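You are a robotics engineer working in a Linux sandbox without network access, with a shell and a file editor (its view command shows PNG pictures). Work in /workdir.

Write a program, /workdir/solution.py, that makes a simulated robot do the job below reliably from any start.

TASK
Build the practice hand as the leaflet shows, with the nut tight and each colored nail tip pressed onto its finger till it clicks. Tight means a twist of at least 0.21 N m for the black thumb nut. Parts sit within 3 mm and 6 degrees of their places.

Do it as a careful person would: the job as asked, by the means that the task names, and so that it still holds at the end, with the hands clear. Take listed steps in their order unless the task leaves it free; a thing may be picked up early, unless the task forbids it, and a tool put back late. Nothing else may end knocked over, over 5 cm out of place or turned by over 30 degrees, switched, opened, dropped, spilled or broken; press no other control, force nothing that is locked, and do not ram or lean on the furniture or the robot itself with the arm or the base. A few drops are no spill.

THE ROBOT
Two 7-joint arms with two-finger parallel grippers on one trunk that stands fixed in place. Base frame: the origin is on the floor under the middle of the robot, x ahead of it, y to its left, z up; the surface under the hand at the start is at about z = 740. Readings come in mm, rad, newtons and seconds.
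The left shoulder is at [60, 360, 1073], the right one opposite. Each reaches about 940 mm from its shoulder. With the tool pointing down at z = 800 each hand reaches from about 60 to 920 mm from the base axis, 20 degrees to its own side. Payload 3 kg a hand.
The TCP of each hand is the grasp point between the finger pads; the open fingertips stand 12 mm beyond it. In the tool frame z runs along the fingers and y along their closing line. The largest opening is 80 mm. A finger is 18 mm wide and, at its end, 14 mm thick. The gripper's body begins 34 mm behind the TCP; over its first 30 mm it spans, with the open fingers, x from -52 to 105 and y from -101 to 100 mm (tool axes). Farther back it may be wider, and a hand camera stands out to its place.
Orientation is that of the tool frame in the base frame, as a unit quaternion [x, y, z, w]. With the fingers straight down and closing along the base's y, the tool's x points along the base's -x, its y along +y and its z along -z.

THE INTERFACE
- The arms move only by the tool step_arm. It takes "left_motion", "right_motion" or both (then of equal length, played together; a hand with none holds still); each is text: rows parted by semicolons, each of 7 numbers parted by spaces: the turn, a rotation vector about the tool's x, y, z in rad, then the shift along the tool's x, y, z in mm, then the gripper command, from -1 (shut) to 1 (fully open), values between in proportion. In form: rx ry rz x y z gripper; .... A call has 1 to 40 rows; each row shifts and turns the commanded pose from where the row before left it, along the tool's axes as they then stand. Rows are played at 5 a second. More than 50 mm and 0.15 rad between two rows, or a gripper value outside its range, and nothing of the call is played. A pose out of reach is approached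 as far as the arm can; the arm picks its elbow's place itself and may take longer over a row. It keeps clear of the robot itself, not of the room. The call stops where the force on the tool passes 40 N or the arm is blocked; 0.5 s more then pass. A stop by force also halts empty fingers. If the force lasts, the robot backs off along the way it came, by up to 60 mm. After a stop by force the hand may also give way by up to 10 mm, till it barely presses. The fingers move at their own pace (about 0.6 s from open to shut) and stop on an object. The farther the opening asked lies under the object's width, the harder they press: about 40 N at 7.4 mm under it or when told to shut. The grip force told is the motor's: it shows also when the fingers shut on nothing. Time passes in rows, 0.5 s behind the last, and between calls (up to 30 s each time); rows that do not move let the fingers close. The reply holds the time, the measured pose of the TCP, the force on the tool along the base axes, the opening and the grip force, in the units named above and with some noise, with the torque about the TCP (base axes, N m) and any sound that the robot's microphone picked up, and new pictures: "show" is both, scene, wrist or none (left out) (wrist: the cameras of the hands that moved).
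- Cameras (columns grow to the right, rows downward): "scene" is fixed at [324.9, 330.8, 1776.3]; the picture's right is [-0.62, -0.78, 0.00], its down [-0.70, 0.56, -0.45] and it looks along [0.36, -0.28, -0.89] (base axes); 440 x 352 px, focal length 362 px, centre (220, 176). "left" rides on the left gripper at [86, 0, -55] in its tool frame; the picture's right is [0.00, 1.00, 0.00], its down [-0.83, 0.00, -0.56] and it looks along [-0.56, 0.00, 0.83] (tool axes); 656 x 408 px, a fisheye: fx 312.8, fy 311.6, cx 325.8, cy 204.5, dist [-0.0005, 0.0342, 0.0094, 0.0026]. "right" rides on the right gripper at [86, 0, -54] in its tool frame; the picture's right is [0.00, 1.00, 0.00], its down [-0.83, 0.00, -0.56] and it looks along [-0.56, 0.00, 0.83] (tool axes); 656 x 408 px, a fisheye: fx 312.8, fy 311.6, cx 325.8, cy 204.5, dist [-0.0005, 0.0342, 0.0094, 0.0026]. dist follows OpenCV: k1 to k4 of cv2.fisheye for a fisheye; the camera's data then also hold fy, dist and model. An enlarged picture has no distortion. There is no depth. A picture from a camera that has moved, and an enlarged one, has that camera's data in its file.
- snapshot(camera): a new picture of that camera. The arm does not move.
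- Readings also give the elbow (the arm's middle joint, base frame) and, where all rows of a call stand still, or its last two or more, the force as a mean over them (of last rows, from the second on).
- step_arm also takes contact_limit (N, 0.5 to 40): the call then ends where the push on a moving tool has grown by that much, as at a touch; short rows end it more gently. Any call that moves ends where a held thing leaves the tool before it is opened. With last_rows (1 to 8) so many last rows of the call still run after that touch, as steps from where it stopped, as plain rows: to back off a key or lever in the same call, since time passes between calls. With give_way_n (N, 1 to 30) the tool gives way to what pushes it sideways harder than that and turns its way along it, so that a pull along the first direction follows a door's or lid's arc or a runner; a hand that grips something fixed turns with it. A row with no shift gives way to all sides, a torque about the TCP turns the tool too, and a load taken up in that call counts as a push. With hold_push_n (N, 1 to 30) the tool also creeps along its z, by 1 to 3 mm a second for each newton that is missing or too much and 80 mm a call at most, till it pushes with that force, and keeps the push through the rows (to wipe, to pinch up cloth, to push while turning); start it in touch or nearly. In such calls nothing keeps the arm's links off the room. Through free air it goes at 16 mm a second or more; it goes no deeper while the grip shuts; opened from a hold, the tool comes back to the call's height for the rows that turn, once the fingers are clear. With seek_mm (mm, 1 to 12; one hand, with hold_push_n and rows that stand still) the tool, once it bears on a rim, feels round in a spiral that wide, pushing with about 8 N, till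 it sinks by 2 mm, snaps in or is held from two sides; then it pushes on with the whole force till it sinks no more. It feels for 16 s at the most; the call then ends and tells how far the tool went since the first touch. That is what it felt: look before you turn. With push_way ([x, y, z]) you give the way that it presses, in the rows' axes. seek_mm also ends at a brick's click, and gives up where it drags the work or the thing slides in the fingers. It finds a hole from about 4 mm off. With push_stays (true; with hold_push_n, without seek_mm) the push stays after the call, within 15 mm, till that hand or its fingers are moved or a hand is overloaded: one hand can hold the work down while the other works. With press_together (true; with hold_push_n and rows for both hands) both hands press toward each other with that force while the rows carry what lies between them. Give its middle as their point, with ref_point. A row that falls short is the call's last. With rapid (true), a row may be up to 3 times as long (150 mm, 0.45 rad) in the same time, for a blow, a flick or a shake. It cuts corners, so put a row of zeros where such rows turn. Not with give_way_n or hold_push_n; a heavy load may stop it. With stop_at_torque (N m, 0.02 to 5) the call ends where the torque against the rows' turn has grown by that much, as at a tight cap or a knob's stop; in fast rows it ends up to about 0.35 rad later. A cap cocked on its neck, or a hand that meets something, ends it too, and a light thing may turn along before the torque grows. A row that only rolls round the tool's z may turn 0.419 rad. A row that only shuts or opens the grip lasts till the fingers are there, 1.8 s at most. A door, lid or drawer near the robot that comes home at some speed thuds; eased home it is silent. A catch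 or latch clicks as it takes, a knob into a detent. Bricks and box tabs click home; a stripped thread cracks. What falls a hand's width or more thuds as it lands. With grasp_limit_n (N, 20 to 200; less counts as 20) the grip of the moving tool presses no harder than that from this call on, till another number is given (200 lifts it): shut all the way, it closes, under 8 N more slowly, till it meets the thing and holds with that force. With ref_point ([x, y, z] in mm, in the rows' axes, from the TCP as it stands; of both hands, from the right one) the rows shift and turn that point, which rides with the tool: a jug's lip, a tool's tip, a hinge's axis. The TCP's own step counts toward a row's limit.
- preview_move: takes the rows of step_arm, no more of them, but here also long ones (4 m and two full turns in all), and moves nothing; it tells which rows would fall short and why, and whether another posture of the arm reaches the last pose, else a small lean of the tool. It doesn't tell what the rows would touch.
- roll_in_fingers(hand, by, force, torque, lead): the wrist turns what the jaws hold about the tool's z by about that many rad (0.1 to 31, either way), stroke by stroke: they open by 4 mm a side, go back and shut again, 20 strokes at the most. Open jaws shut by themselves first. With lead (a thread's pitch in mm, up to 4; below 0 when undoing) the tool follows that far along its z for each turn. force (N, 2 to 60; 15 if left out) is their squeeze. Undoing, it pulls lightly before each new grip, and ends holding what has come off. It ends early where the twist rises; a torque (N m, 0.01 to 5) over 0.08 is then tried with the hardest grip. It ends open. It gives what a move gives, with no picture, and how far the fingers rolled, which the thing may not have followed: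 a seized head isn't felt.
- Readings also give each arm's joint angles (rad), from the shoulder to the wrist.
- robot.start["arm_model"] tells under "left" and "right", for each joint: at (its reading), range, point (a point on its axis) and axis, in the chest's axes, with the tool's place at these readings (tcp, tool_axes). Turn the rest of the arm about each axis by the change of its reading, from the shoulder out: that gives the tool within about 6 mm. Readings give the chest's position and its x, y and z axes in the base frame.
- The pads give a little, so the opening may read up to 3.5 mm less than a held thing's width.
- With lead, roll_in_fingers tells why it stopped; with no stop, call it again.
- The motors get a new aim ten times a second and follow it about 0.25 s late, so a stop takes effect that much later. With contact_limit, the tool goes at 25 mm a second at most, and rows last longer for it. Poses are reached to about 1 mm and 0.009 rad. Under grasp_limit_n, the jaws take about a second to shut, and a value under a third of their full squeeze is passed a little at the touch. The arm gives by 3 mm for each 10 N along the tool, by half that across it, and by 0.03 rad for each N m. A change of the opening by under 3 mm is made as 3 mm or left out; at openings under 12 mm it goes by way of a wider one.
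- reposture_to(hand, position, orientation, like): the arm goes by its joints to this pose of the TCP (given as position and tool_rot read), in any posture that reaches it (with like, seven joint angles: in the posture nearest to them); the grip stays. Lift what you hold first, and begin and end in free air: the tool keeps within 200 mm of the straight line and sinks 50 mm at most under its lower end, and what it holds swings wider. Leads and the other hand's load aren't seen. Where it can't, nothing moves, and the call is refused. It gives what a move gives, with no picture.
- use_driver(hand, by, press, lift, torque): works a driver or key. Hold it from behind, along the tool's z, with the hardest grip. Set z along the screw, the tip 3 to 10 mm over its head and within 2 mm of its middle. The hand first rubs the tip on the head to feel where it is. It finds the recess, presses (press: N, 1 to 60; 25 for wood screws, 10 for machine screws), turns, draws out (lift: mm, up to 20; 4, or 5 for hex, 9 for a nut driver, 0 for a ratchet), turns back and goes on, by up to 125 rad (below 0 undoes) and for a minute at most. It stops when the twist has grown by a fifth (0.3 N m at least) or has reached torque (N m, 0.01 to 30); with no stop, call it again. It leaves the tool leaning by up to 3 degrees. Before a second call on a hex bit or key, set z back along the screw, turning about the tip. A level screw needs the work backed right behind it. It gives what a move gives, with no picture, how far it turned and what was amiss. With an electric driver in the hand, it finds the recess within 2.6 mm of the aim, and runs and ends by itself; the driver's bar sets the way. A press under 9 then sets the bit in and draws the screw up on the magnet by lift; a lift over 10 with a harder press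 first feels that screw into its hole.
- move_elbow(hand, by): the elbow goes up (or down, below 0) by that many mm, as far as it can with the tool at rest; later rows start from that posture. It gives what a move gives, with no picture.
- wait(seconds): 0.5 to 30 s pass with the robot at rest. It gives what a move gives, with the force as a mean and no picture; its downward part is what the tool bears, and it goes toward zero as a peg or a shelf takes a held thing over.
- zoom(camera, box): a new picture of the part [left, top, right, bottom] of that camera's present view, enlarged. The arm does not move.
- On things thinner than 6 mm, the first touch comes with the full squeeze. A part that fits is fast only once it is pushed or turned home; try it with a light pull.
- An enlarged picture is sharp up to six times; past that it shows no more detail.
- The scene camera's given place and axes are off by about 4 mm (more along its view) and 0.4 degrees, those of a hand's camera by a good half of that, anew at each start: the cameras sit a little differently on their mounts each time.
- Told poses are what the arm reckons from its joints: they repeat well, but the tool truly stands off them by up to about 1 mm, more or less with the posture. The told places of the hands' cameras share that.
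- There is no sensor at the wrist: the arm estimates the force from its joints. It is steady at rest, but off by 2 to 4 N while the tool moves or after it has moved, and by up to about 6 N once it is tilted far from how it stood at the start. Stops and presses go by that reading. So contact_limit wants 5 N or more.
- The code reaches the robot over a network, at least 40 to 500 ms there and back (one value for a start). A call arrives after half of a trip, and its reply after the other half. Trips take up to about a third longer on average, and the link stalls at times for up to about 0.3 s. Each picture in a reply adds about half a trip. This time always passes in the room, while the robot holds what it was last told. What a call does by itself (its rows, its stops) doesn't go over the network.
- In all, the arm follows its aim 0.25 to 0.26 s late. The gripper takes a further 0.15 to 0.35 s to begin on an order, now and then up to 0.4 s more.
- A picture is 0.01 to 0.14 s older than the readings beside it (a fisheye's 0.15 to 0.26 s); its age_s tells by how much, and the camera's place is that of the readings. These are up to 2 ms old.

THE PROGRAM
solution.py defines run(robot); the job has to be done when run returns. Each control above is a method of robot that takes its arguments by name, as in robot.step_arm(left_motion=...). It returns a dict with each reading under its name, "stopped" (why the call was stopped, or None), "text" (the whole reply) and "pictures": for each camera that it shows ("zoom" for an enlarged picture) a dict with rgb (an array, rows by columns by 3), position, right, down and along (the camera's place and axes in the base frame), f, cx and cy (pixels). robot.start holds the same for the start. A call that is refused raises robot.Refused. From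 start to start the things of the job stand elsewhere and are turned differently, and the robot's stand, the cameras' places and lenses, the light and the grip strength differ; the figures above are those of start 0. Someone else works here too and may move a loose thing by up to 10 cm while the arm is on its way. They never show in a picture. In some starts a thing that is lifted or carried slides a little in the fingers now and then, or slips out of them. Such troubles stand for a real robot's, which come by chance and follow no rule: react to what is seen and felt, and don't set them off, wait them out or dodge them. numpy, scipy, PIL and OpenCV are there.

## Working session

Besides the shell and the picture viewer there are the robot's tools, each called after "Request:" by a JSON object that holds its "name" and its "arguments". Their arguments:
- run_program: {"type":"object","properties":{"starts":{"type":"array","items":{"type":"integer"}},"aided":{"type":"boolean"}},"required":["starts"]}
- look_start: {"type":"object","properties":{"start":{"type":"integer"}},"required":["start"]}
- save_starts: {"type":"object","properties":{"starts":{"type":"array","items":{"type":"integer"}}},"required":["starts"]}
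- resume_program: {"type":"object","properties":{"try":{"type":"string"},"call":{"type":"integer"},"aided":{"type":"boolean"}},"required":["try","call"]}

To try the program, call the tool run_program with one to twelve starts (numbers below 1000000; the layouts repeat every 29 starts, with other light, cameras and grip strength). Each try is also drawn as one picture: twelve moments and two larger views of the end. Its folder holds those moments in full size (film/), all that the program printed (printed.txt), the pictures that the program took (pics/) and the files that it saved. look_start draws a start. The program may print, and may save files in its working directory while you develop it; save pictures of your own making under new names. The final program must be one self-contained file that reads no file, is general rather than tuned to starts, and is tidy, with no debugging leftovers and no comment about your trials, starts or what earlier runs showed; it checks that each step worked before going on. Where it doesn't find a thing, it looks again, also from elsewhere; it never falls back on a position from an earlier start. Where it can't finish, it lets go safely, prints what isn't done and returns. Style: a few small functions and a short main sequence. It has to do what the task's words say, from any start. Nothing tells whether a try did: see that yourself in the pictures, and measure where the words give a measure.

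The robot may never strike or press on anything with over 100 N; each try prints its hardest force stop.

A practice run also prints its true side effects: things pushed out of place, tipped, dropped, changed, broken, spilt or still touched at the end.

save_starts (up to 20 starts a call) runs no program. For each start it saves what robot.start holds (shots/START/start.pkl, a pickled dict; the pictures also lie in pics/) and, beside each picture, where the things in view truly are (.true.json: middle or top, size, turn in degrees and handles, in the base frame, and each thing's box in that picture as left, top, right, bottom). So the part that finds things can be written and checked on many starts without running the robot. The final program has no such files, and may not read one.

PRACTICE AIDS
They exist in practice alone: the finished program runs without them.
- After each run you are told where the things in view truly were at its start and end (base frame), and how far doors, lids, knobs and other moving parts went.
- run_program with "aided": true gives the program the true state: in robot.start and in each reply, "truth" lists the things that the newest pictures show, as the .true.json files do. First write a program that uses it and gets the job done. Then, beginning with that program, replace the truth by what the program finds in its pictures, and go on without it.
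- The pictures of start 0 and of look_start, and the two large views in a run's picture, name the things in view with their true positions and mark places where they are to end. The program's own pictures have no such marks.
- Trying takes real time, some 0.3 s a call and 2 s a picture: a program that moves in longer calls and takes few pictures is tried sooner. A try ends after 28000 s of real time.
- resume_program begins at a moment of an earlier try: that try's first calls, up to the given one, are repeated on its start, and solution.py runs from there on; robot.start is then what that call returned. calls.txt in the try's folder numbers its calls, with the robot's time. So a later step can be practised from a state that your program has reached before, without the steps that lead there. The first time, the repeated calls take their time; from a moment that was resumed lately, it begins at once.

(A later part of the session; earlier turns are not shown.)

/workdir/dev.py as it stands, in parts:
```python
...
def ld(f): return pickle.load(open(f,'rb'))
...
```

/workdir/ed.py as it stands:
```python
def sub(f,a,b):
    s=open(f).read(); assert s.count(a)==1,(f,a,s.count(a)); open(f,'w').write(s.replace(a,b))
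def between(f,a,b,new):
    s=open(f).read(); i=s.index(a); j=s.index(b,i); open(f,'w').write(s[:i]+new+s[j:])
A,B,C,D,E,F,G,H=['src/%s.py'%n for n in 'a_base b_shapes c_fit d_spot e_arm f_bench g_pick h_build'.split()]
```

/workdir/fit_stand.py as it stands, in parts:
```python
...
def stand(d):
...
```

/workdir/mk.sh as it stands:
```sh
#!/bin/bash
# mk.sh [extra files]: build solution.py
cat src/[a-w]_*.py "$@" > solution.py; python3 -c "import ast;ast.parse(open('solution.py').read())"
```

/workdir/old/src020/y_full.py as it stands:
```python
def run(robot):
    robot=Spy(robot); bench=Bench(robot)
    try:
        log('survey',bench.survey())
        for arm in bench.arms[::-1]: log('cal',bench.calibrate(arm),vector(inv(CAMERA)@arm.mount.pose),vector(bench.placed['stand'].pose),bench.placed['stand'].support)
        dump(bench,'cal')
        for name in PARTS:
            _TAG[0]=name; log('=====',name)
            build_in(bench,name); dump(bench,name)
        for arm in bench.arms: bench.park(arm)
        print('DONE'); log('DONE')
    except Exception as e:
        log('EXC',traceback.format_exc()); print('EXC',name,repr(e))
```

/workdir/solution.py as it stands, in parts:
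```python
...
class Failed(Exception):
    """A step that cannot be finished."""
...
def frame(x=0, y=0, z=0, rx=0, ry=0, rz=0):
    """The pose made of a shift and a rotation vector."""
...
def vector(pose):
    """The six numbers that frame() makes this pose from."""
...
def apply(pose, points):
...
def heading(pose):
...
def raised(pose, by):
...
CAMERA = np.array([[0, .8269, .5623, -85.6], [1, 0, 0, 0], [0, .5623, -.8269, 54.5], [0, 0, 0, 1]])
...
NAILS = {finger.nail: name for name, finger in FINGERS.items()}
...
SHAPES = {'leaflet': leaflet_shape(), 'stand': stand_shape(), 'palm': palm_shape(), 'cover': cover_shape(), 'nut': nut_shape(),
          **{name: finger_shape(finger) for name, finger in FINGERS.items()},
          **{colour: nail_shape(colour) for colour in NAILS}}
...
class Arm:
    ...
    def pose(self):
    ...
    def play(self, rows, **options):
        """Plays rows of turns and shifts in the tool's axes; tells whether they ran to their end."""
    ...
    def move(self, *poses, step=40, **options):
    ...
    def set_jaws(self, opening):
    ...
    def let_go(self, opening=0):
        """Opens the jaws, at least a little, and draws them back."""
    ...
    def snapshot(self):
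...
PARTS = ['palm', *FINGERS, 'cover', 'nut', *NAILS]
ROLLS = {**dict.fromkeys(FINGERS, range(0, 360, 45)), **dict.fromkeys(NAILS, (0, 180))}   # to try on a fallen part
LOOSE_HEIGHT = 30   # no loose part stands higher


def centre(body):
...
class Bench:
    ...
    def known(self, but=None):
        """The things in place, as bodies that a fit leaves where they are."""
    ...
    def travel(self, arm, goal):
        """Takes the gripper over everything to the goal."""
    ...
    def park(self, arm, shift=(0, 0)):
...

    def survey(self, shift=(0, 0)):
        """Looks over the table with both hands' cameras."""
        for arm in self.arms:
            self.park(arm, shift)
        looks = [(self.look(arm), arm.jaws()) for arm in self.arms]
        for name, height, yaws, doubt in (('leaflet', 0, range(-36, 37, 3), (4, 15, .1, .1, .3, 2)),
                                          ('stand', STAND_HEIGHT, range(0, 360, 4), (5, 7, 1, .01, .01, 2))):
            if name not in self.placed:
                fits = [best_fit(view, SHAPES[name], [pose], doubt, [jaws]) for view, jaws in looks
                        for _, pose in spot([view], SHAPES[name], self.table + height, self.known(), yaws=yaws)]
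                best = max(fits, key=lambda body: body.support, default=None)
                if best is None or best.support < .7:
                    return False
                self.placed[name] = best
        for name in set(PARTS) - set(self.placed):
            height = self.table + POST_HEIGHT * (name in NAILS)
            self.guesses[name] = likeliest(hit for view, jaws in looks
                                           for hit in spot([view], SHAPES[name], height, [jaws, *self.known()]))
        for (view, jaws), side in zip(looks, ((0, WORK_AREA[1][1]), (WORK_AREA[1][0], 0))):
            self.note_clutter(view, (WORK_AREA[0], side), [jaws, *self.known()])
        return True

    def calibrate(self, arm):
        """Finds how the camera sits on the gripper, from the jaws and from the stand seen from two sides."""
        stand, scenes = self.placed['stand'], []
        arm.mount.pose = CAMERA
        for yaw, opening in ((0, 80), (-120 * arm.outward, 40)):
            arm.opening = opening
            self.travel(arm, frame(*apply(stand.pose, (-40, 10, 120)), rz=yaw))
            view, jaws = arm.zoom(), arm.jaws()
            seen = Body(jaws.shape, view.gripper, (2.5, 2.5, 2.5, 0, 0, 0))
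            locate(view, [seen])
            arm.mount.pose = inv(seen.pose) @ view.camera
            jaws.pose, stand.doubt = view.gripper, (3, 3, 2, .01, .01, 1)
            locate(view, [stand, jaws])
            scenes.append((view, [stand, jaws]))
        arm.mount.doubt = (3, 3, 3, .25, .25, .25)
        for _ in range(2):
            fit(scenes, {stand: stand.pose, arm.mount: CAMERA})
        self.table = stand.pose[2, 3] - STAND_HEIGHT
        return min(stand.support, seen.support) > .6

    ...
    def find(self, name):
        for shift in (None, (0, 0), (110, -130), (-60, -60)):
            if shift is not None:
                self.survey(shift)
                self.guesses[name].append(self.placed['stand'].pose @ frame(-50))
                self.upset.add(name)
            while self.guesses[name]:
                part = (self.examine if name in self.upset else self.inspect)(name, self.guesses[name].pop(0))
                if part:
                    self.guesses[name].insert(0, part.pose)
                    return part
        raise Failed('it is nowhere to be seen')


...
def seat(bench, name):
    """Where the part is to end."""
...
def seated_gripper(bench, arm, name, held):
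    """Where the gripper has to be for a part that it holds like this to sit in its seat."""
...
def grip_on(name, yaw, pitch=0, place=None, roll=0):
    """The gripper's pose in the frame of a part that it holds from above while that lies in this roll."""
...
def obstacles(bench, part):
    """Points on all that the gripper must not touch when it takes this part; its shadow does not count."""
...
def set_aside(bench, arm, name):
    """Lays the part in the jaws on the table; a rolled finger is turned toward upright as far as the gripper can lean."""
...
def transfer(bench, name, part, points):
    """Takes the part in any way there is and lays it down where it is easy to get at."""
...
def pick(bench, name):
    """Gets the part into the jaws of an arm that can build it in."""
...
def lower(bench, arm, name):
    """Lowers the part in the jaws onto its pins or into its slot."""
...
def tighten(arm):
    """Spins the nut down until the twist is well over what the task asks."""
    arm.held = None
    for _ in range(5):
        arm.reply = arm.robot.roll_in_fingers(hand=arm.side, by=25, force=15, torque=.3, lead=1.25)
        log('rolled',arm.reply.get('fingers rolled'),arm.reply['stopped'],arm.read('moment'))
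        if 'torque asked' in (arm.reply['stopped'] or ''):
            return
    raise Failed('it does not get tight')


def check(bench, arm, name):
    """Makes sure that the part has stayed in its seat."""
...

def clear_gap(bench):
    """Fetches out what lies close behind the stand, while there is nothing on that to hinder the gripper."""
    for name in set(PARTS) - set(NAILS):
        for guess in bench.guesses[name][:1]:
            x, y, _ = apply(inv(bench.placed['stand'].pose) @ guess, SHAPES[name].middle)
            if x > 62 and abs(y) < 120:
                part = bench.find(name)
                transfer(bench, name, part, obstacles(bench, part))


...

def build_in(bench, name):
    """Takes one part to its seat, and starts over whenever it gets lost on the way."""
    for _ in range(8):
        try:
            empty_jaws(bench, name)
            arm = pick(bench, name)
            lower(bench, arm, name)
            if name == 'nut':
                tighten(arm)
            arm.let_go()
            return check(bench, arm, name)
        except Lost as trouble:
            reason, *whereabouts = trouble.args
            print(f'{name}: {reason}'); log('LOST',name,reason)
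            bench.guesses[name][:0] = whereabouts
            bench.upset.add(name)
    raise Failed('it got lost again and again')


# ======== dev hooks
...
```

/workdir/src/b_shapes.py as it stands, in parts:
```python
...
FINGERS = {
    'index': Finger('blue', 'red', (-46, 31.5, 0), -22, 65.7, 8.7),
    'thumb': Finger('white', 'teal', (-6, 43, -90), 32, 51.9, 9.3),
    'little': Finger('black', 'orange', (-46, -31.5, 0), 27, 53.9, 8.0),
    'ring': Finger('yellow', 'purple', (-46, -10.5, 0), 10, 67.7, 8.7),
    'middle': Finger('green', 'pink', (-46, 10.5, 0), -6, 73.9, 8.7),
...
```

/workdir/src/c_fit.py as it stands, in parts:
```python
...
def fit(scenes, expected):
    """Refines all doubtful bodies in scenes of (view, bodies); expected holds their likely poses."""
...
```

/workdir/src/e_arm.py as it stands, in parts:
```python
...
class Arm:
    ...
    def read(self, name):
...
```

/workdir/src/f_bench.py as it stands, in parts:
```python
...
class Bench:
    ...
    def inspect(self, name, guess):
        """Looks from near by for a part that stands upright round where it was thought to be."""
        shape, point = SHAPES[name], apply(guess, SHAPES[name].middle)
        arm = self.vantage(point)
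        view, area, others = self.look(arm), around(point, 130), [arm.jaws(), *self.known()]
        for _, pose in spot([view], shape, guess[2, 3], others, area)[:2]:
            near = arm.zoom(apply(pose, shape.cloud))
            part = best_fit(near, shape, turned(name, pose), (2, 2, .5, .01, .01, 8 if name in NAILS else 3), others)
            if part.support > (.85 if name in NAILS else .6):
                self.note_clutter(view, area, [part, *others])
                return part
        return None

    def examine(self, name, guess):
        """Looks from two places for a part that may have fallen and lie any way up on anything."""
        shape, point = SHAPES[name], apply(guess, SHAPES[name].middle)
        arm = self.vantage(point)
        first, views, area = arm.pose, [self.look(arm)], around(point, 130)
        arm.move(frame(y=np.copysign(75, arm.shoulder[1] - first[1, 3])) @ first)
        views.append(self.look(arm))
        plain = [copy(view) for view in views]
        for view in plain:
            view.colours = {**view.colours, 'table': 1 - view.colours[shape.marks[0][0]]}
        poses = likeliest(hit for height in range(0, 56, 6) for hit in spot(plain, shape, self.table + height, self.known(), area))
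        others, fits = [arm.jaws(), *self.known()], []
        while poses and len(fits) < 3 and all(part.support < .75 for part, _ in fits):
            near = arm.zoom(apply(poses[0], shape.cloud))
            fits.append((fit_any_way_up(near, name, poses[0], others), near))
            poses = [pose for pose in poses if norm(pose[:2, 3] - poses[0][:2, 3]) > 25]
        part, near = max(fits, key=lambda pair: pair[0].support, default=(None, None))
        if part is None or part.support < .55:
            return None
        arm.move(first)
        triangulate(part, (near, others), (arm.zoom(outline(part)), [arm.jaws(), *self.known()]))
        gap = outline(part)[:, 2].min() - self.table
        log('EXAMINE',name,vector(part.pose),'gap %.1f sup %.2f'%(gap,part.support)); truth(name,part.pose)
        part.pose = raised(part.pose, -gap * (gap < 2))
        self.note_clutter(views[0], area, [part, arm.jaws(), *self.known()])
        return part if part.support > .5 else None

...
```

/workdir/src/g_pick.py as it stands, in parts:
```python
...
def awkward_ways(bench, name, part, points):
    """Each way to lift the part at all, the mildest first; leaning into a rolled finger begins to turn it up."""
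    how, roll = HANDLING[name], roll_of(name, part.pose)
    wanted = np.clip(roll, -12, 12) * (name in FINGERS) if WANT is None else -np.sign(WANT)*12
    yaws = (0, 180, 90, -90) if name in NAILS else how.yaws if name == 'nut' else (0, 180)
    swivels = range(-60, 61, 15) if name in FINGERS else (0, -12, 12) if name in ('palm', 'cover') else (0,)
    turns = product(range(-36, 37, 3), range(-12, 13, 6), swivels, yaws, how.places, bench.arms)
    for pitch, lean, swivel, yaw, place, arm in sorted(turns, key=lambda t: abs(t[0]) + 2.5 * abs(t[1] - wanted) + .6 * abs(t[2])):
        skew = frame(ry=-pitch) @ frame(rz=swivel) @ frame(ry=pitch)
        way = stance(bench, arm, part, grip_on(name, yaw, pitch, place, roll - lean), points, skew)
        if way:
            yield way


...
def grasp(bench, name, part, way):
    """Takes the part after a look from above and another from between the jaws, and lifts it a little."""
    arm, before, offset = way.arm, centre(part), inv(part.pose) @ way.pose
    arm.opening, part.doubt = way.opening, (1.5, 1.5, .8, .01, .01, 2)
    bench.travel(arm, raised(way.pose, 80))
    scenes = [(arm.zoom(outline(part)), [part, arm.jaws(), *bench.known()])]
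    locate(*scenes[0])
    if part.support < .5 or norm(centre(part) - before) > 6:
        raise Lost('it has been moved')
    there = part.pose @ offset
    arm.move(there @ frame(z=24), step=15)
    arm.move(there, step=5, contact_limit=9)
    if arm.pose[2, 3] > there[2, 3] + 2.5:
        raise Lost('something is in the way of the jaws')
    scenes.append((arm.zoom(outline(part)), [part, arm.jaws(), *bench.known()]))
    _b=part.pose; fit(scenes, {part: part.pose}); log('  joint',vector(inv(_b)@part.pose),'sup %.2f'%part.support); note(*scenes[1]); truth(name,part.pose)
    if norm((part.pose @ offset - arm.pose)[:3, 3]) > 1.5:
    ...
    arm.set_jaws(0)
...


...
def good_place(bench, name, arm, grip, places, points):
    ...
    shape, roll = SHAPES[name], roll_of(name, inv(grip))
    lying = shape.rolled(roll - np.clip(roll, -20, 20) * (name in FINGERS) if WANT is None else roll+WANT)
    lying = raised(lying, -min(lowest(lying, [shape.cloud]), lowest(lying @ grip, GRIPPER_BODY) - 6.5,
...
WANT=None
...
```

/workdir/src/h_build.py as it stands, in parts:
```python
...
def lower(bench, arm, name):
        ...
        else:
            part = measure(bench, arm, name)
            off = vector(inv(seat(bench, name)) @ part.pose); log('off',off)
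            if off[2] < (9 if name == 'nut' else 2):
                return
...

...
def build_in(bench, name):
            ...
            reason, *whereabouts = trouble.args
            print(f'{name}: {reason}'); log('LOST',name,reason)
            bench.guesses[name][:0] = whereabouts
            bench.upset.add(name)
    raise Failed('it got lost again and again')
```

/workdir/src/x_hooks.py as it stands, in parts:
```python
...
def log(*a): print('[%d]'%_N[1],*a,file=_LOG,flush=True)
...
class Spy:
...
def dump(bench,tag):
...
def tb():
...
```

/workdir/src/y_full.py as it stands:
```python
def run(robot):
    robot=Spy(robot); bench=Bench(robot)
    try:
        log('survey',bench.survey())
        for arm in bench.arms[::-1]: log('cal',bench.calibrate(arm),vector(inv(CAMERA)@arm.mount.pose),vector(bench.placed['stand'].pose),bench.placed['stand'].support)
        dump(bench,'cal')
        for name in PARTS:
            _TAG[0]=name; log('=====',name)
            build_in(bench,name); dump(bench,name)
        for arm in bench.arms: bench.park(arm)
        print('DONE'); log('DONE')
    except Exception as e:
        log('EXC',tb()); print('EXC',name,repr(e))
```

```bash
cd /workdir; cp -r src old/src025; python3 - <<'E'
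from ed import *
import re
sub(G,"    wanted = np.clip(roll, -12, 12) * (name in FINGERS) if WANT is None else -np.sign(WANT)*12\n","    wanted = np.clip(roll, -12, 12) * (name in FINGERS)\n")
sub(G," * (name in FINGERS) if WANT is None else roll+WANT)"," * (name in FINGERS))")
sub(G,"    return None\nWANT=None\n\n","    return None\n\n\n")
sub(G,"    _b=part.pose; fit(scenes, {part: part.pose}); log('  joint'","    _b=part.pose #D\n    fit(scenes, {part: part.pose})\n    log('  joint'")
sub(H,"part.pose); log('off',off)\n","part.pose)\n            log('off',off)\n")
sub(H,"            print(f'{name}: {reason}'); log('LOST',name,reason)\n","            print(f'{name}: {reason}')\n            log('LOST',name,reason)\n")
for f in (A,B,C,D,E,F,G,H):
    s=open(f).read()
    s=re.sub(r"(?m)^(\s*(log|save|truth|note)\(.*?)( #D)?$",r"\1 #D",s)
    open(f,'w').write(s)
E
grep -n "#D" src/[a-w]_*.py | cut -c1-110; grep -l "has been moved" runs/*/log.txt; ls runs | tail -30
```

```text
src/e_arm.py:95:            log('ELBOW',self.side,self.read('elbow'),self.read('joint angles')) #D
src/e_arm.py:99:            log('  now',self.read('elbow'),self.read('joint angles'),self.read('position'),sel
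src/f_bench.py:45:    log('  socket %.2f'%(hole/face)) #D
src/f_bench.py:243:        log('EXAMINE',name,vector(part.pose),'gap %.1f sup %.2f'%(gap,part.support)); truth
src/g_pick.py:160:    _b=part.pose #D
src/g_pick.py:162:    log('  joint',vector(inv(_b)@part.pose),'sup %.2f'%part.support); note(*scenes[1]); trut
src/g_pick.py:164:        log('  correct',(part.pose @ offset - arm.pose)[:3, 3]) #D
src/g_pick.py:184:    log('measure',name,'slid',vector(inv(BITE)@inv(view.gripper)@part.pose@inv(arm.held.pose
src/g_pick.py:212:    log('ASIDE',name,vector(pose),'roll %.0f'%roll_of(name,pose),'drop %.1f'%(lowest(pose,[p
src/g_pick.py:215:    log('  down',arm.pose[2,3]-(pose@grip)[2,3],'gap %.1f'%(lowest(arm.pose@arm.held.pose,[p
src/g_pick.py:226:    log('ROLLINJAWS',vector(inv(pose)@part.pose),'sup %.2f'%part.support); truth(_name(part)
src/g_pick.py:236:            log('TRANSFER',name,way.arm.side,'roll %.0f'%roll_of(name,part.pose),'grip',vect
src/g_pick.py:251:    log('HAND',name,giver.side) #D
src/g_pick.py:260:    log('  meet',vector(giver.pose),vector(there),giver.read('joint angles')) #D
src/g_pick.py:262:    log('  near',vector(inv(there)@taker.pose),taker.read('joint angles'),taker.reply['text'
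src/g_pick.py:264:    log('  there',vector(inv(there)@taker.pose)); save(taker.zoom(),name) #D
src/g_pick.py:266:    log('  shut',taker.read('width'),taker.read('force'),giver.read('force')) #D
src/g_pick.py:272:    save(taker.zoom(),name) #D
src/h_build.py:59:            log('circled',vector(inv(goal)@arm.pose),arm.read('force')) #D
src/h_build.py:61:        log('lower',name,radius,'left',vector(inv(goal)@arm.pose),'held',vector(arm.held.pos
src/h_build.py:68:            log('off',off) #D
src/h_build.py:80:        log('rolled',arm.reply.get('fingers rolled'),arm.reply['stopped'],arm.read('moment')
src/h_build.py:95:    log(name,'OFF',off,'sup %.2f'%part.support); truth(name,part.pose) #D
src/h_build.py:131:            log('LOST',name,reason) #D
runs/013_start5/log.txt
runs/015_start5/log.txt
runs/017_start3/log.txt
runs/024_start3/log.txt
015_start5
016_start5
017_start3
017_start5
018_start3
019_start3
019_start5
020_start0
020_start1
020_start10
020_start2
020_start4
020_start6
020_start7
020_start9
021_start1
022_start0
022_start10
022_start3
023_start0
023_start10
023_start3
024_start0
024_start10
024_start2
024_start3
025_start0
025_start10
025_start2
025_start3
```

```bash
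cd /workdir; grep -A14 "roll_in_fingers" runs/020_start0/texts.txt | cut -c1-400 | tail -52; ls runs/020_start0 | grep -v "^v[0-9]"; grep -h rolled runs/0{19,20}*/log.txt | grep -v roll_in| cut -c1-200
```

```text
[223] roll_in_fingers {'hand': 'left', 'by': '25', 'force': '15', 'torque': '0.3', 'lead': '1.25'} 
 time_s: 530.5
left_position: [691.1, 110.4, 810.2]
left_tool_rot: [0.858, -0.514, -0.004, -0.007]
left_force: [1.4, 2.1, 0.5]
left_mean force: [1.14, 2.14, 0.49]
left_moment: [-0.11, 0.19, 0.08]
left_width: 47.6
left_finger_force: 0.2
left_joint angles: [-0.246, 0.944, 0.756, 1.621, -0.799, 0.916, -3.402]
left_elbow: [356.0, 376.0, 1210.1]
right_position: [459.9, -419.8, 1091.2]
right_tool_rot: [0.0, 1.0, 0.0, -0.001]
right_force: [1.8, -0.9, 0.0]
right_mean force: [1.59, -0.72, 0.12]
--
[224] roll_in_fingers {'hand': 'left', 'by': '25', 'force': '15', 'torque': '0.3', 'lead': '1.25'} 
 time_s: 595.3
left_position: [691.4, 110.0, 806.3]
left_tool_rot: [0.855, -0.519, 0.001, -0.008]
left_force: [0.4, 2.5, 2.0]
left_mean force: [0.27, 2.6, 2.02]
left_moment: [-0.19, -0.11, 0.01]
left_width: 47.6
left_finger_force: 0.1
left_joint angles: [-0.222, 0.929, 0.717, 1.63, -0.773, 0.881, -3.421]
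left_elbow: [355.1, 371.0, 1211.9]
right_position: [459.9, -419.8, 1091.2]
right_tool_rot: [0.0, 1.0, 0.0, -0.001]
right_force: [1.8, 0.2, -1.5]
right_mean force: [1.63, 0.24, -1.43]
--
[225] roll_in_fingers {'hand': 'left', 'by': '25', 'force': '15', 'torque': '0.3', 'lead': '1.25'} 
 time_s: 621.7
left_position: [691.9, 110.5, 805.6]
left_tool_rot: [0.995, 0.098, 0.009, -0.001]
left_force: [-0.7, 1.1, -0.1]
left_mean force: [-0.59, 0.81, -0.24]
left_moment: [-0.06, -0.12, -0.04]
left_width: 47.6
left_finger_force: 0.0
left_joint angles: [-0.07, 0.838, 0.513, 1.658, -0.559, 0.782, -2.243]
left_elbow: [345.0, 339.0, 1230.9]
right_position: [459.9, -419.8, 1091.2]
right_tool_rot: [0.0, 1.0, 0.0, -0.001]
right_force: [1.7, -1.1, -0.1]
right_mean force: [1.63, -1.13, 0.0]
calls.txt
film
film.png
log.txt
pics
printed.txt
solution.py
state_cal.pkl
state_cover.pkl
state_index.pkl
state_little.pkl
state_middle.pkl
state_nut.pkl
state_orange.pkl
state_palm.pkl
state_pink.pkl
state_purple.pkl
state_red.pkl
state_ring.pkl
state_teal.pkl
state_thumb.pkl
texts.txt
fingers rolled: 18.675
fingers rolled: 15.882
fingers rolled: 3.473
fingers rolled: 19.373
fingers rolled: 15.708
fingers rolled: 2.374
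[223] rolled 19.548 None [-0.11, 0.19, 0.08]
[224] rolled 15.708 None [-0.19, -0.11, 0.01]
[225] rolled 2.356 the twist at the wrist rose to the torque asked for [-0.06, -0.12, -0.04]
[254] rolled 19.548 None [0.02, 0.02, -0.06]
[255] rolled 15.533 None [0.06, -0.02, -0.26]
[256] rolled 2.356 the twist at the wrist rose to the torque asked for [0.09, 0.1, -0.02]
[248] rolled 19.373 None [0.0, 0.2, -0.06]
[249] rolled 15.708 None [-0.11, 0.13, -0.07]
[250] rolled 2.251 the twist at the wrist rose to the torque asked for [0.09, 0.25, -0.05]
[245] rolled 19.373 None [-0.14, -0.3, -0.02]
[246] rolled 15.708 None [-0.01, 0.08, -0.05]
[247] rolled 2.356 the twist at the wrist rose to the torque asked for [-0.27, -0.15, -0.03]
[258] rolled 19.373 None [-0.2, -0.06, -0.1]
[259] rolled 15.533 None [-0.08, -0.08, -0.01]
[260] rolled 3.211 the twist at the wrist rose to the torque asked for [-0.02, -0.22, -0.07]
[265] rolled 19.373 None [0.02, 0.13, -0.2]
[266] rolled 15.708 None [0.08, 0.29, -0.11]
[267] rolled 2.356 the twist at the wrist rose to the torque asked for [0.07, 0.24, -0.22]
```

```bash
cd /workdir; python3 - <<'E'
from ed import *
s=open(H).read(); i=s.index('def clear_gap'); s=s[:i]+'''def build_in(bench, name):
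    """Takes one part from where it lies to its seat."""
    arm = pick(bench, name)
    lower(bench, arm, name)
    loose = name == 'nut' and not tighten(arm)
    arm.let_go()
    if loose:
        raise Failed('it does not get tight')
    check(bench, arm, name)


def fetch_out(bench, name):
    """Moves a part that lies close behind the stand, while there is nothing on that to hinder the gripper."""
    for guess in bench.guesses[name][:1]:
        x, y, _ = apply(inv(bench.placed['stand'].pose) @ guess, SHAPES[name].middle)
        if x > 62 and abs(y) < 120:
            part = bench.find(name)
            transfer(bench, name, part, obstacles(bench, part))
'''
open(H,'w').write(s)
sub(H,'''    """Spins the nut down until the twist is well over what the task asks."""''','''    """Spins the nut down, and tells whether the twist has risen well over what the task asks."""''')
sub(H,'''            return
    raise Failed('it does not get tight')
''','''            return True
    return False
''')
sub(F,'''    def calibrate(self, arm):''','''    def calibrate(self, arm, turn):''')
sub(F,"frame(*apply(stand.pose, (-40, 10, 120)), rz=yaw))","frame(*apply(stand.pose, (-40, 10, 120)), rz=yaw + turn * arm.outward))")
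sub(F,"        return min(stand.support, seen.support) > .6","        log('cal',arm.side,vector(inv(CAMERA)@arm.mount.pose),vector(stand.pose),stand.support,seen.support) #D\n        return min(stand.support, seen.support) > .6")
sub(F,"        for shift in (None, (0, 0), (110, -130), (-60, -60)):","        for shift in (None, *OUTLOOKS):")
sub(F,"LOOSE_HEIGHT = 30   # no loose part stands higher\n","LOOSE_HEIGHT = 30   # no loose part stands higher\nOUTLOOKS = (0, 0), (110, -130), (-60, -60)   # shifts of the parked arms, to see the table from elsewhere\n")
sub(F,"    def survey(self, shift=(0, 0)):\n        \"\"\"Looks over the table with both hands' cameras.\"\"\"","    def survey(self, shift):\n        \"\"\"Looks over the table with both hands' cameras, and tells whether the stand and the leaflet are known.\"\"\"")
open('src/i_main.py','w').write('''

# ---------------------------------------------------------------- the job

def insist(step, bench, name):
    """Does a step with a part, and starts it over whenever the part gets lost on the way."""
    log('=====',step.__name__,name) #D
    _TAG[0]=name #D
    for _ in range(8):
        try:
            for arm in bench.arms:
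                if arm.held:
                    set_aside(bench, arm, name)
            return step(bench, name)
        except Lost as trouble:
            reason, *whereabouts = trouble.args
            print(f'{name}: {reason}; looking for it again')
            log('LOST',name,reason) #D
            bench.guesses[name][:0] = whereabouts
            bench.upset.add(name)
    raise Failed('it gets lost again and again')


def prepare(bench):
    """Finds what lies where and how the cameras sit, and clears the gap behind the stand."""
    if not any(bench.survey(shift) for shift in OUTLOOKS):
        raise Failed('the stand or the leaflet is nowhere to be seen')
    for arm in reversed(bench.arms):
        if not any(bench.calibrate(arm, turn) for turn in (0, 25, -20)):
            raise Failed(f'the {arm.side} camera does not make out the stand')
    dump(bench,'cal') #D
    for name in PARTS[:-len(NAILS)]:
        with suppress(Failed):
            insist(fetch_out, bench, name)


def withdraw(bench):
    """Lays down whatever is still in the jaws and takes both arms away."""
    for arm in bench.arms:
        if arm.held:
            with suppress(Failed, Lost):
                set_aside(bench, arm, next(name for name in PARTS if SHAPES[name] is arm.held.shape))
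    for arm in bench.arms:
        bench.park(arm)


def run(robot):
    bench = Bench(robot)
    try:
        prepare(bench)
        for name in PARTS:
            insist(build_in, bench, name)
            dump(bench,name) #D
        print('The hand is built.')
    except (Failed, Lost, robot.Refused) as trouble:
        log('EXC',tb()) #D
        print('Not done:', ', '.join(name for name in PARTS if name not in bench.placed), '-', trouble.args[0])
    _end(bench) #D
    withdraw(bench)
''')
open('src/y_full.py','w').write('''_run=run
def _end(bench):
    if 'pink' in bench.placed: log('DONE')
    if 'nut' in bench.placed and NUT_TEST(bench):
        arm=bench.arms[int(seat(bench,'nut')[1,3]<0)]; arm.opening=50
        g=seated_gripper(bench,arm,'nut',inv(grip_on('nut',0))); bench.travel(arm,raised(g,40)); arm.move(raised(g,1),step=5,contact_limit=8); arm.set_jaws(0)
        def mz(): 
            m=[]
            for _ in range(8): arm.play([[0]*6]); m.append(arm.read('moment')[2])
            return np.mean(m)
        v=lambda: heading(arm.snapshot().gripper)
        log('NUT zero %.2f'%mz(),heading(arm.pose),arm.read('width'),arm.read('finger_force'))
        for k in range(26):
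            arm.play([[0,0,.012 if k<10 else .03,0,0,0]]*(1 if k<10 else 3)); m=mz(); log('NUT',k,'%.2f'%m,'%.2f'%heading(arm.pose),arm.heard)
            if abs(m)>1.3: break
        arm.let_go(50)
NUT_TEST=lambda bench: bench.placed['stand'].pose[1,3]<-20
def run(robot):
    try: _run(Spy(robot))
    except Exception: log('CRASH',tb()); raise
''')
E
cat > mkfinal.sh <<'E'
#!/bin/bash
cat src/[a-w]_*.py | grep -v ' #D$' > solution.py; python3 -c "import ast;ast.parse(open('solution.py').read())"; python3 -m pyflakes solution.py 2>/dev/null; wc -l solution.py
E
chmod +x mkfinal.sh; ./mkfinal.sh; grep -n "log(\|truth\|_name(" solution.py; ./mk.sh src/x_hooks.py src/y_full.py
python3 - <<'E'
from dev import *
L=ld('layouts.pkl')
for n in sorted(L):
    if L[n].get('stand') is not None: print(n,vector(L[n]['stand'])[[0,1,5]])
E
```

```text
1327 solution.py
462:    logs = np.log(view.rgb + 2) - np.log(np.median(view.rgb[row, column], axis=0) + 2)
0 [688.44 109.51  -0.31]
1 [741.94 -92.4   -0.06]
2 [743.58  12.81  -0.12]
3 [643.51  60.46  -0.03]
4 [689.43 -42.28  -0.16]
5 [686.75 -39.53   0.1 ]
6 [689.1   10.42   0.03]
7 [692.83 -87.28  -0.04]
8 [690.2  -40.59  -0.19]
9 [639.71 -90.14   0.2 ]
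10 [637.62 -39.28  -0.11]
12 [738.96 -40.58  -0.1 ]
13 [690.01  59.4    0.35]
14 [690.96  58.51  -0.05]
15 [690.73 -39.57  -0.04]
16 [691.05 -40.98  -0.05]
17 [643.55  11.19   0.15]
18 [687.86 109.7    0.12]
19 [687.91 -42.45  -0.13]
```

```bash
cd /workdir; python3 - <<'E'
from ed import *
sub('src/y_full.py',"NUT_TEST=lambda bench: bench.placed['stand'].pose[1,3]<-20","def NUT_TEST(bench):\n    x,y=bench.placed['stand'].pose[:2,3]; return (x>720 and -60<y<-20) or (x<660 and -10<y<30)")
E
./mk.sh src/x_hooks.py src/y_full.py
```

```text
(no output)
```

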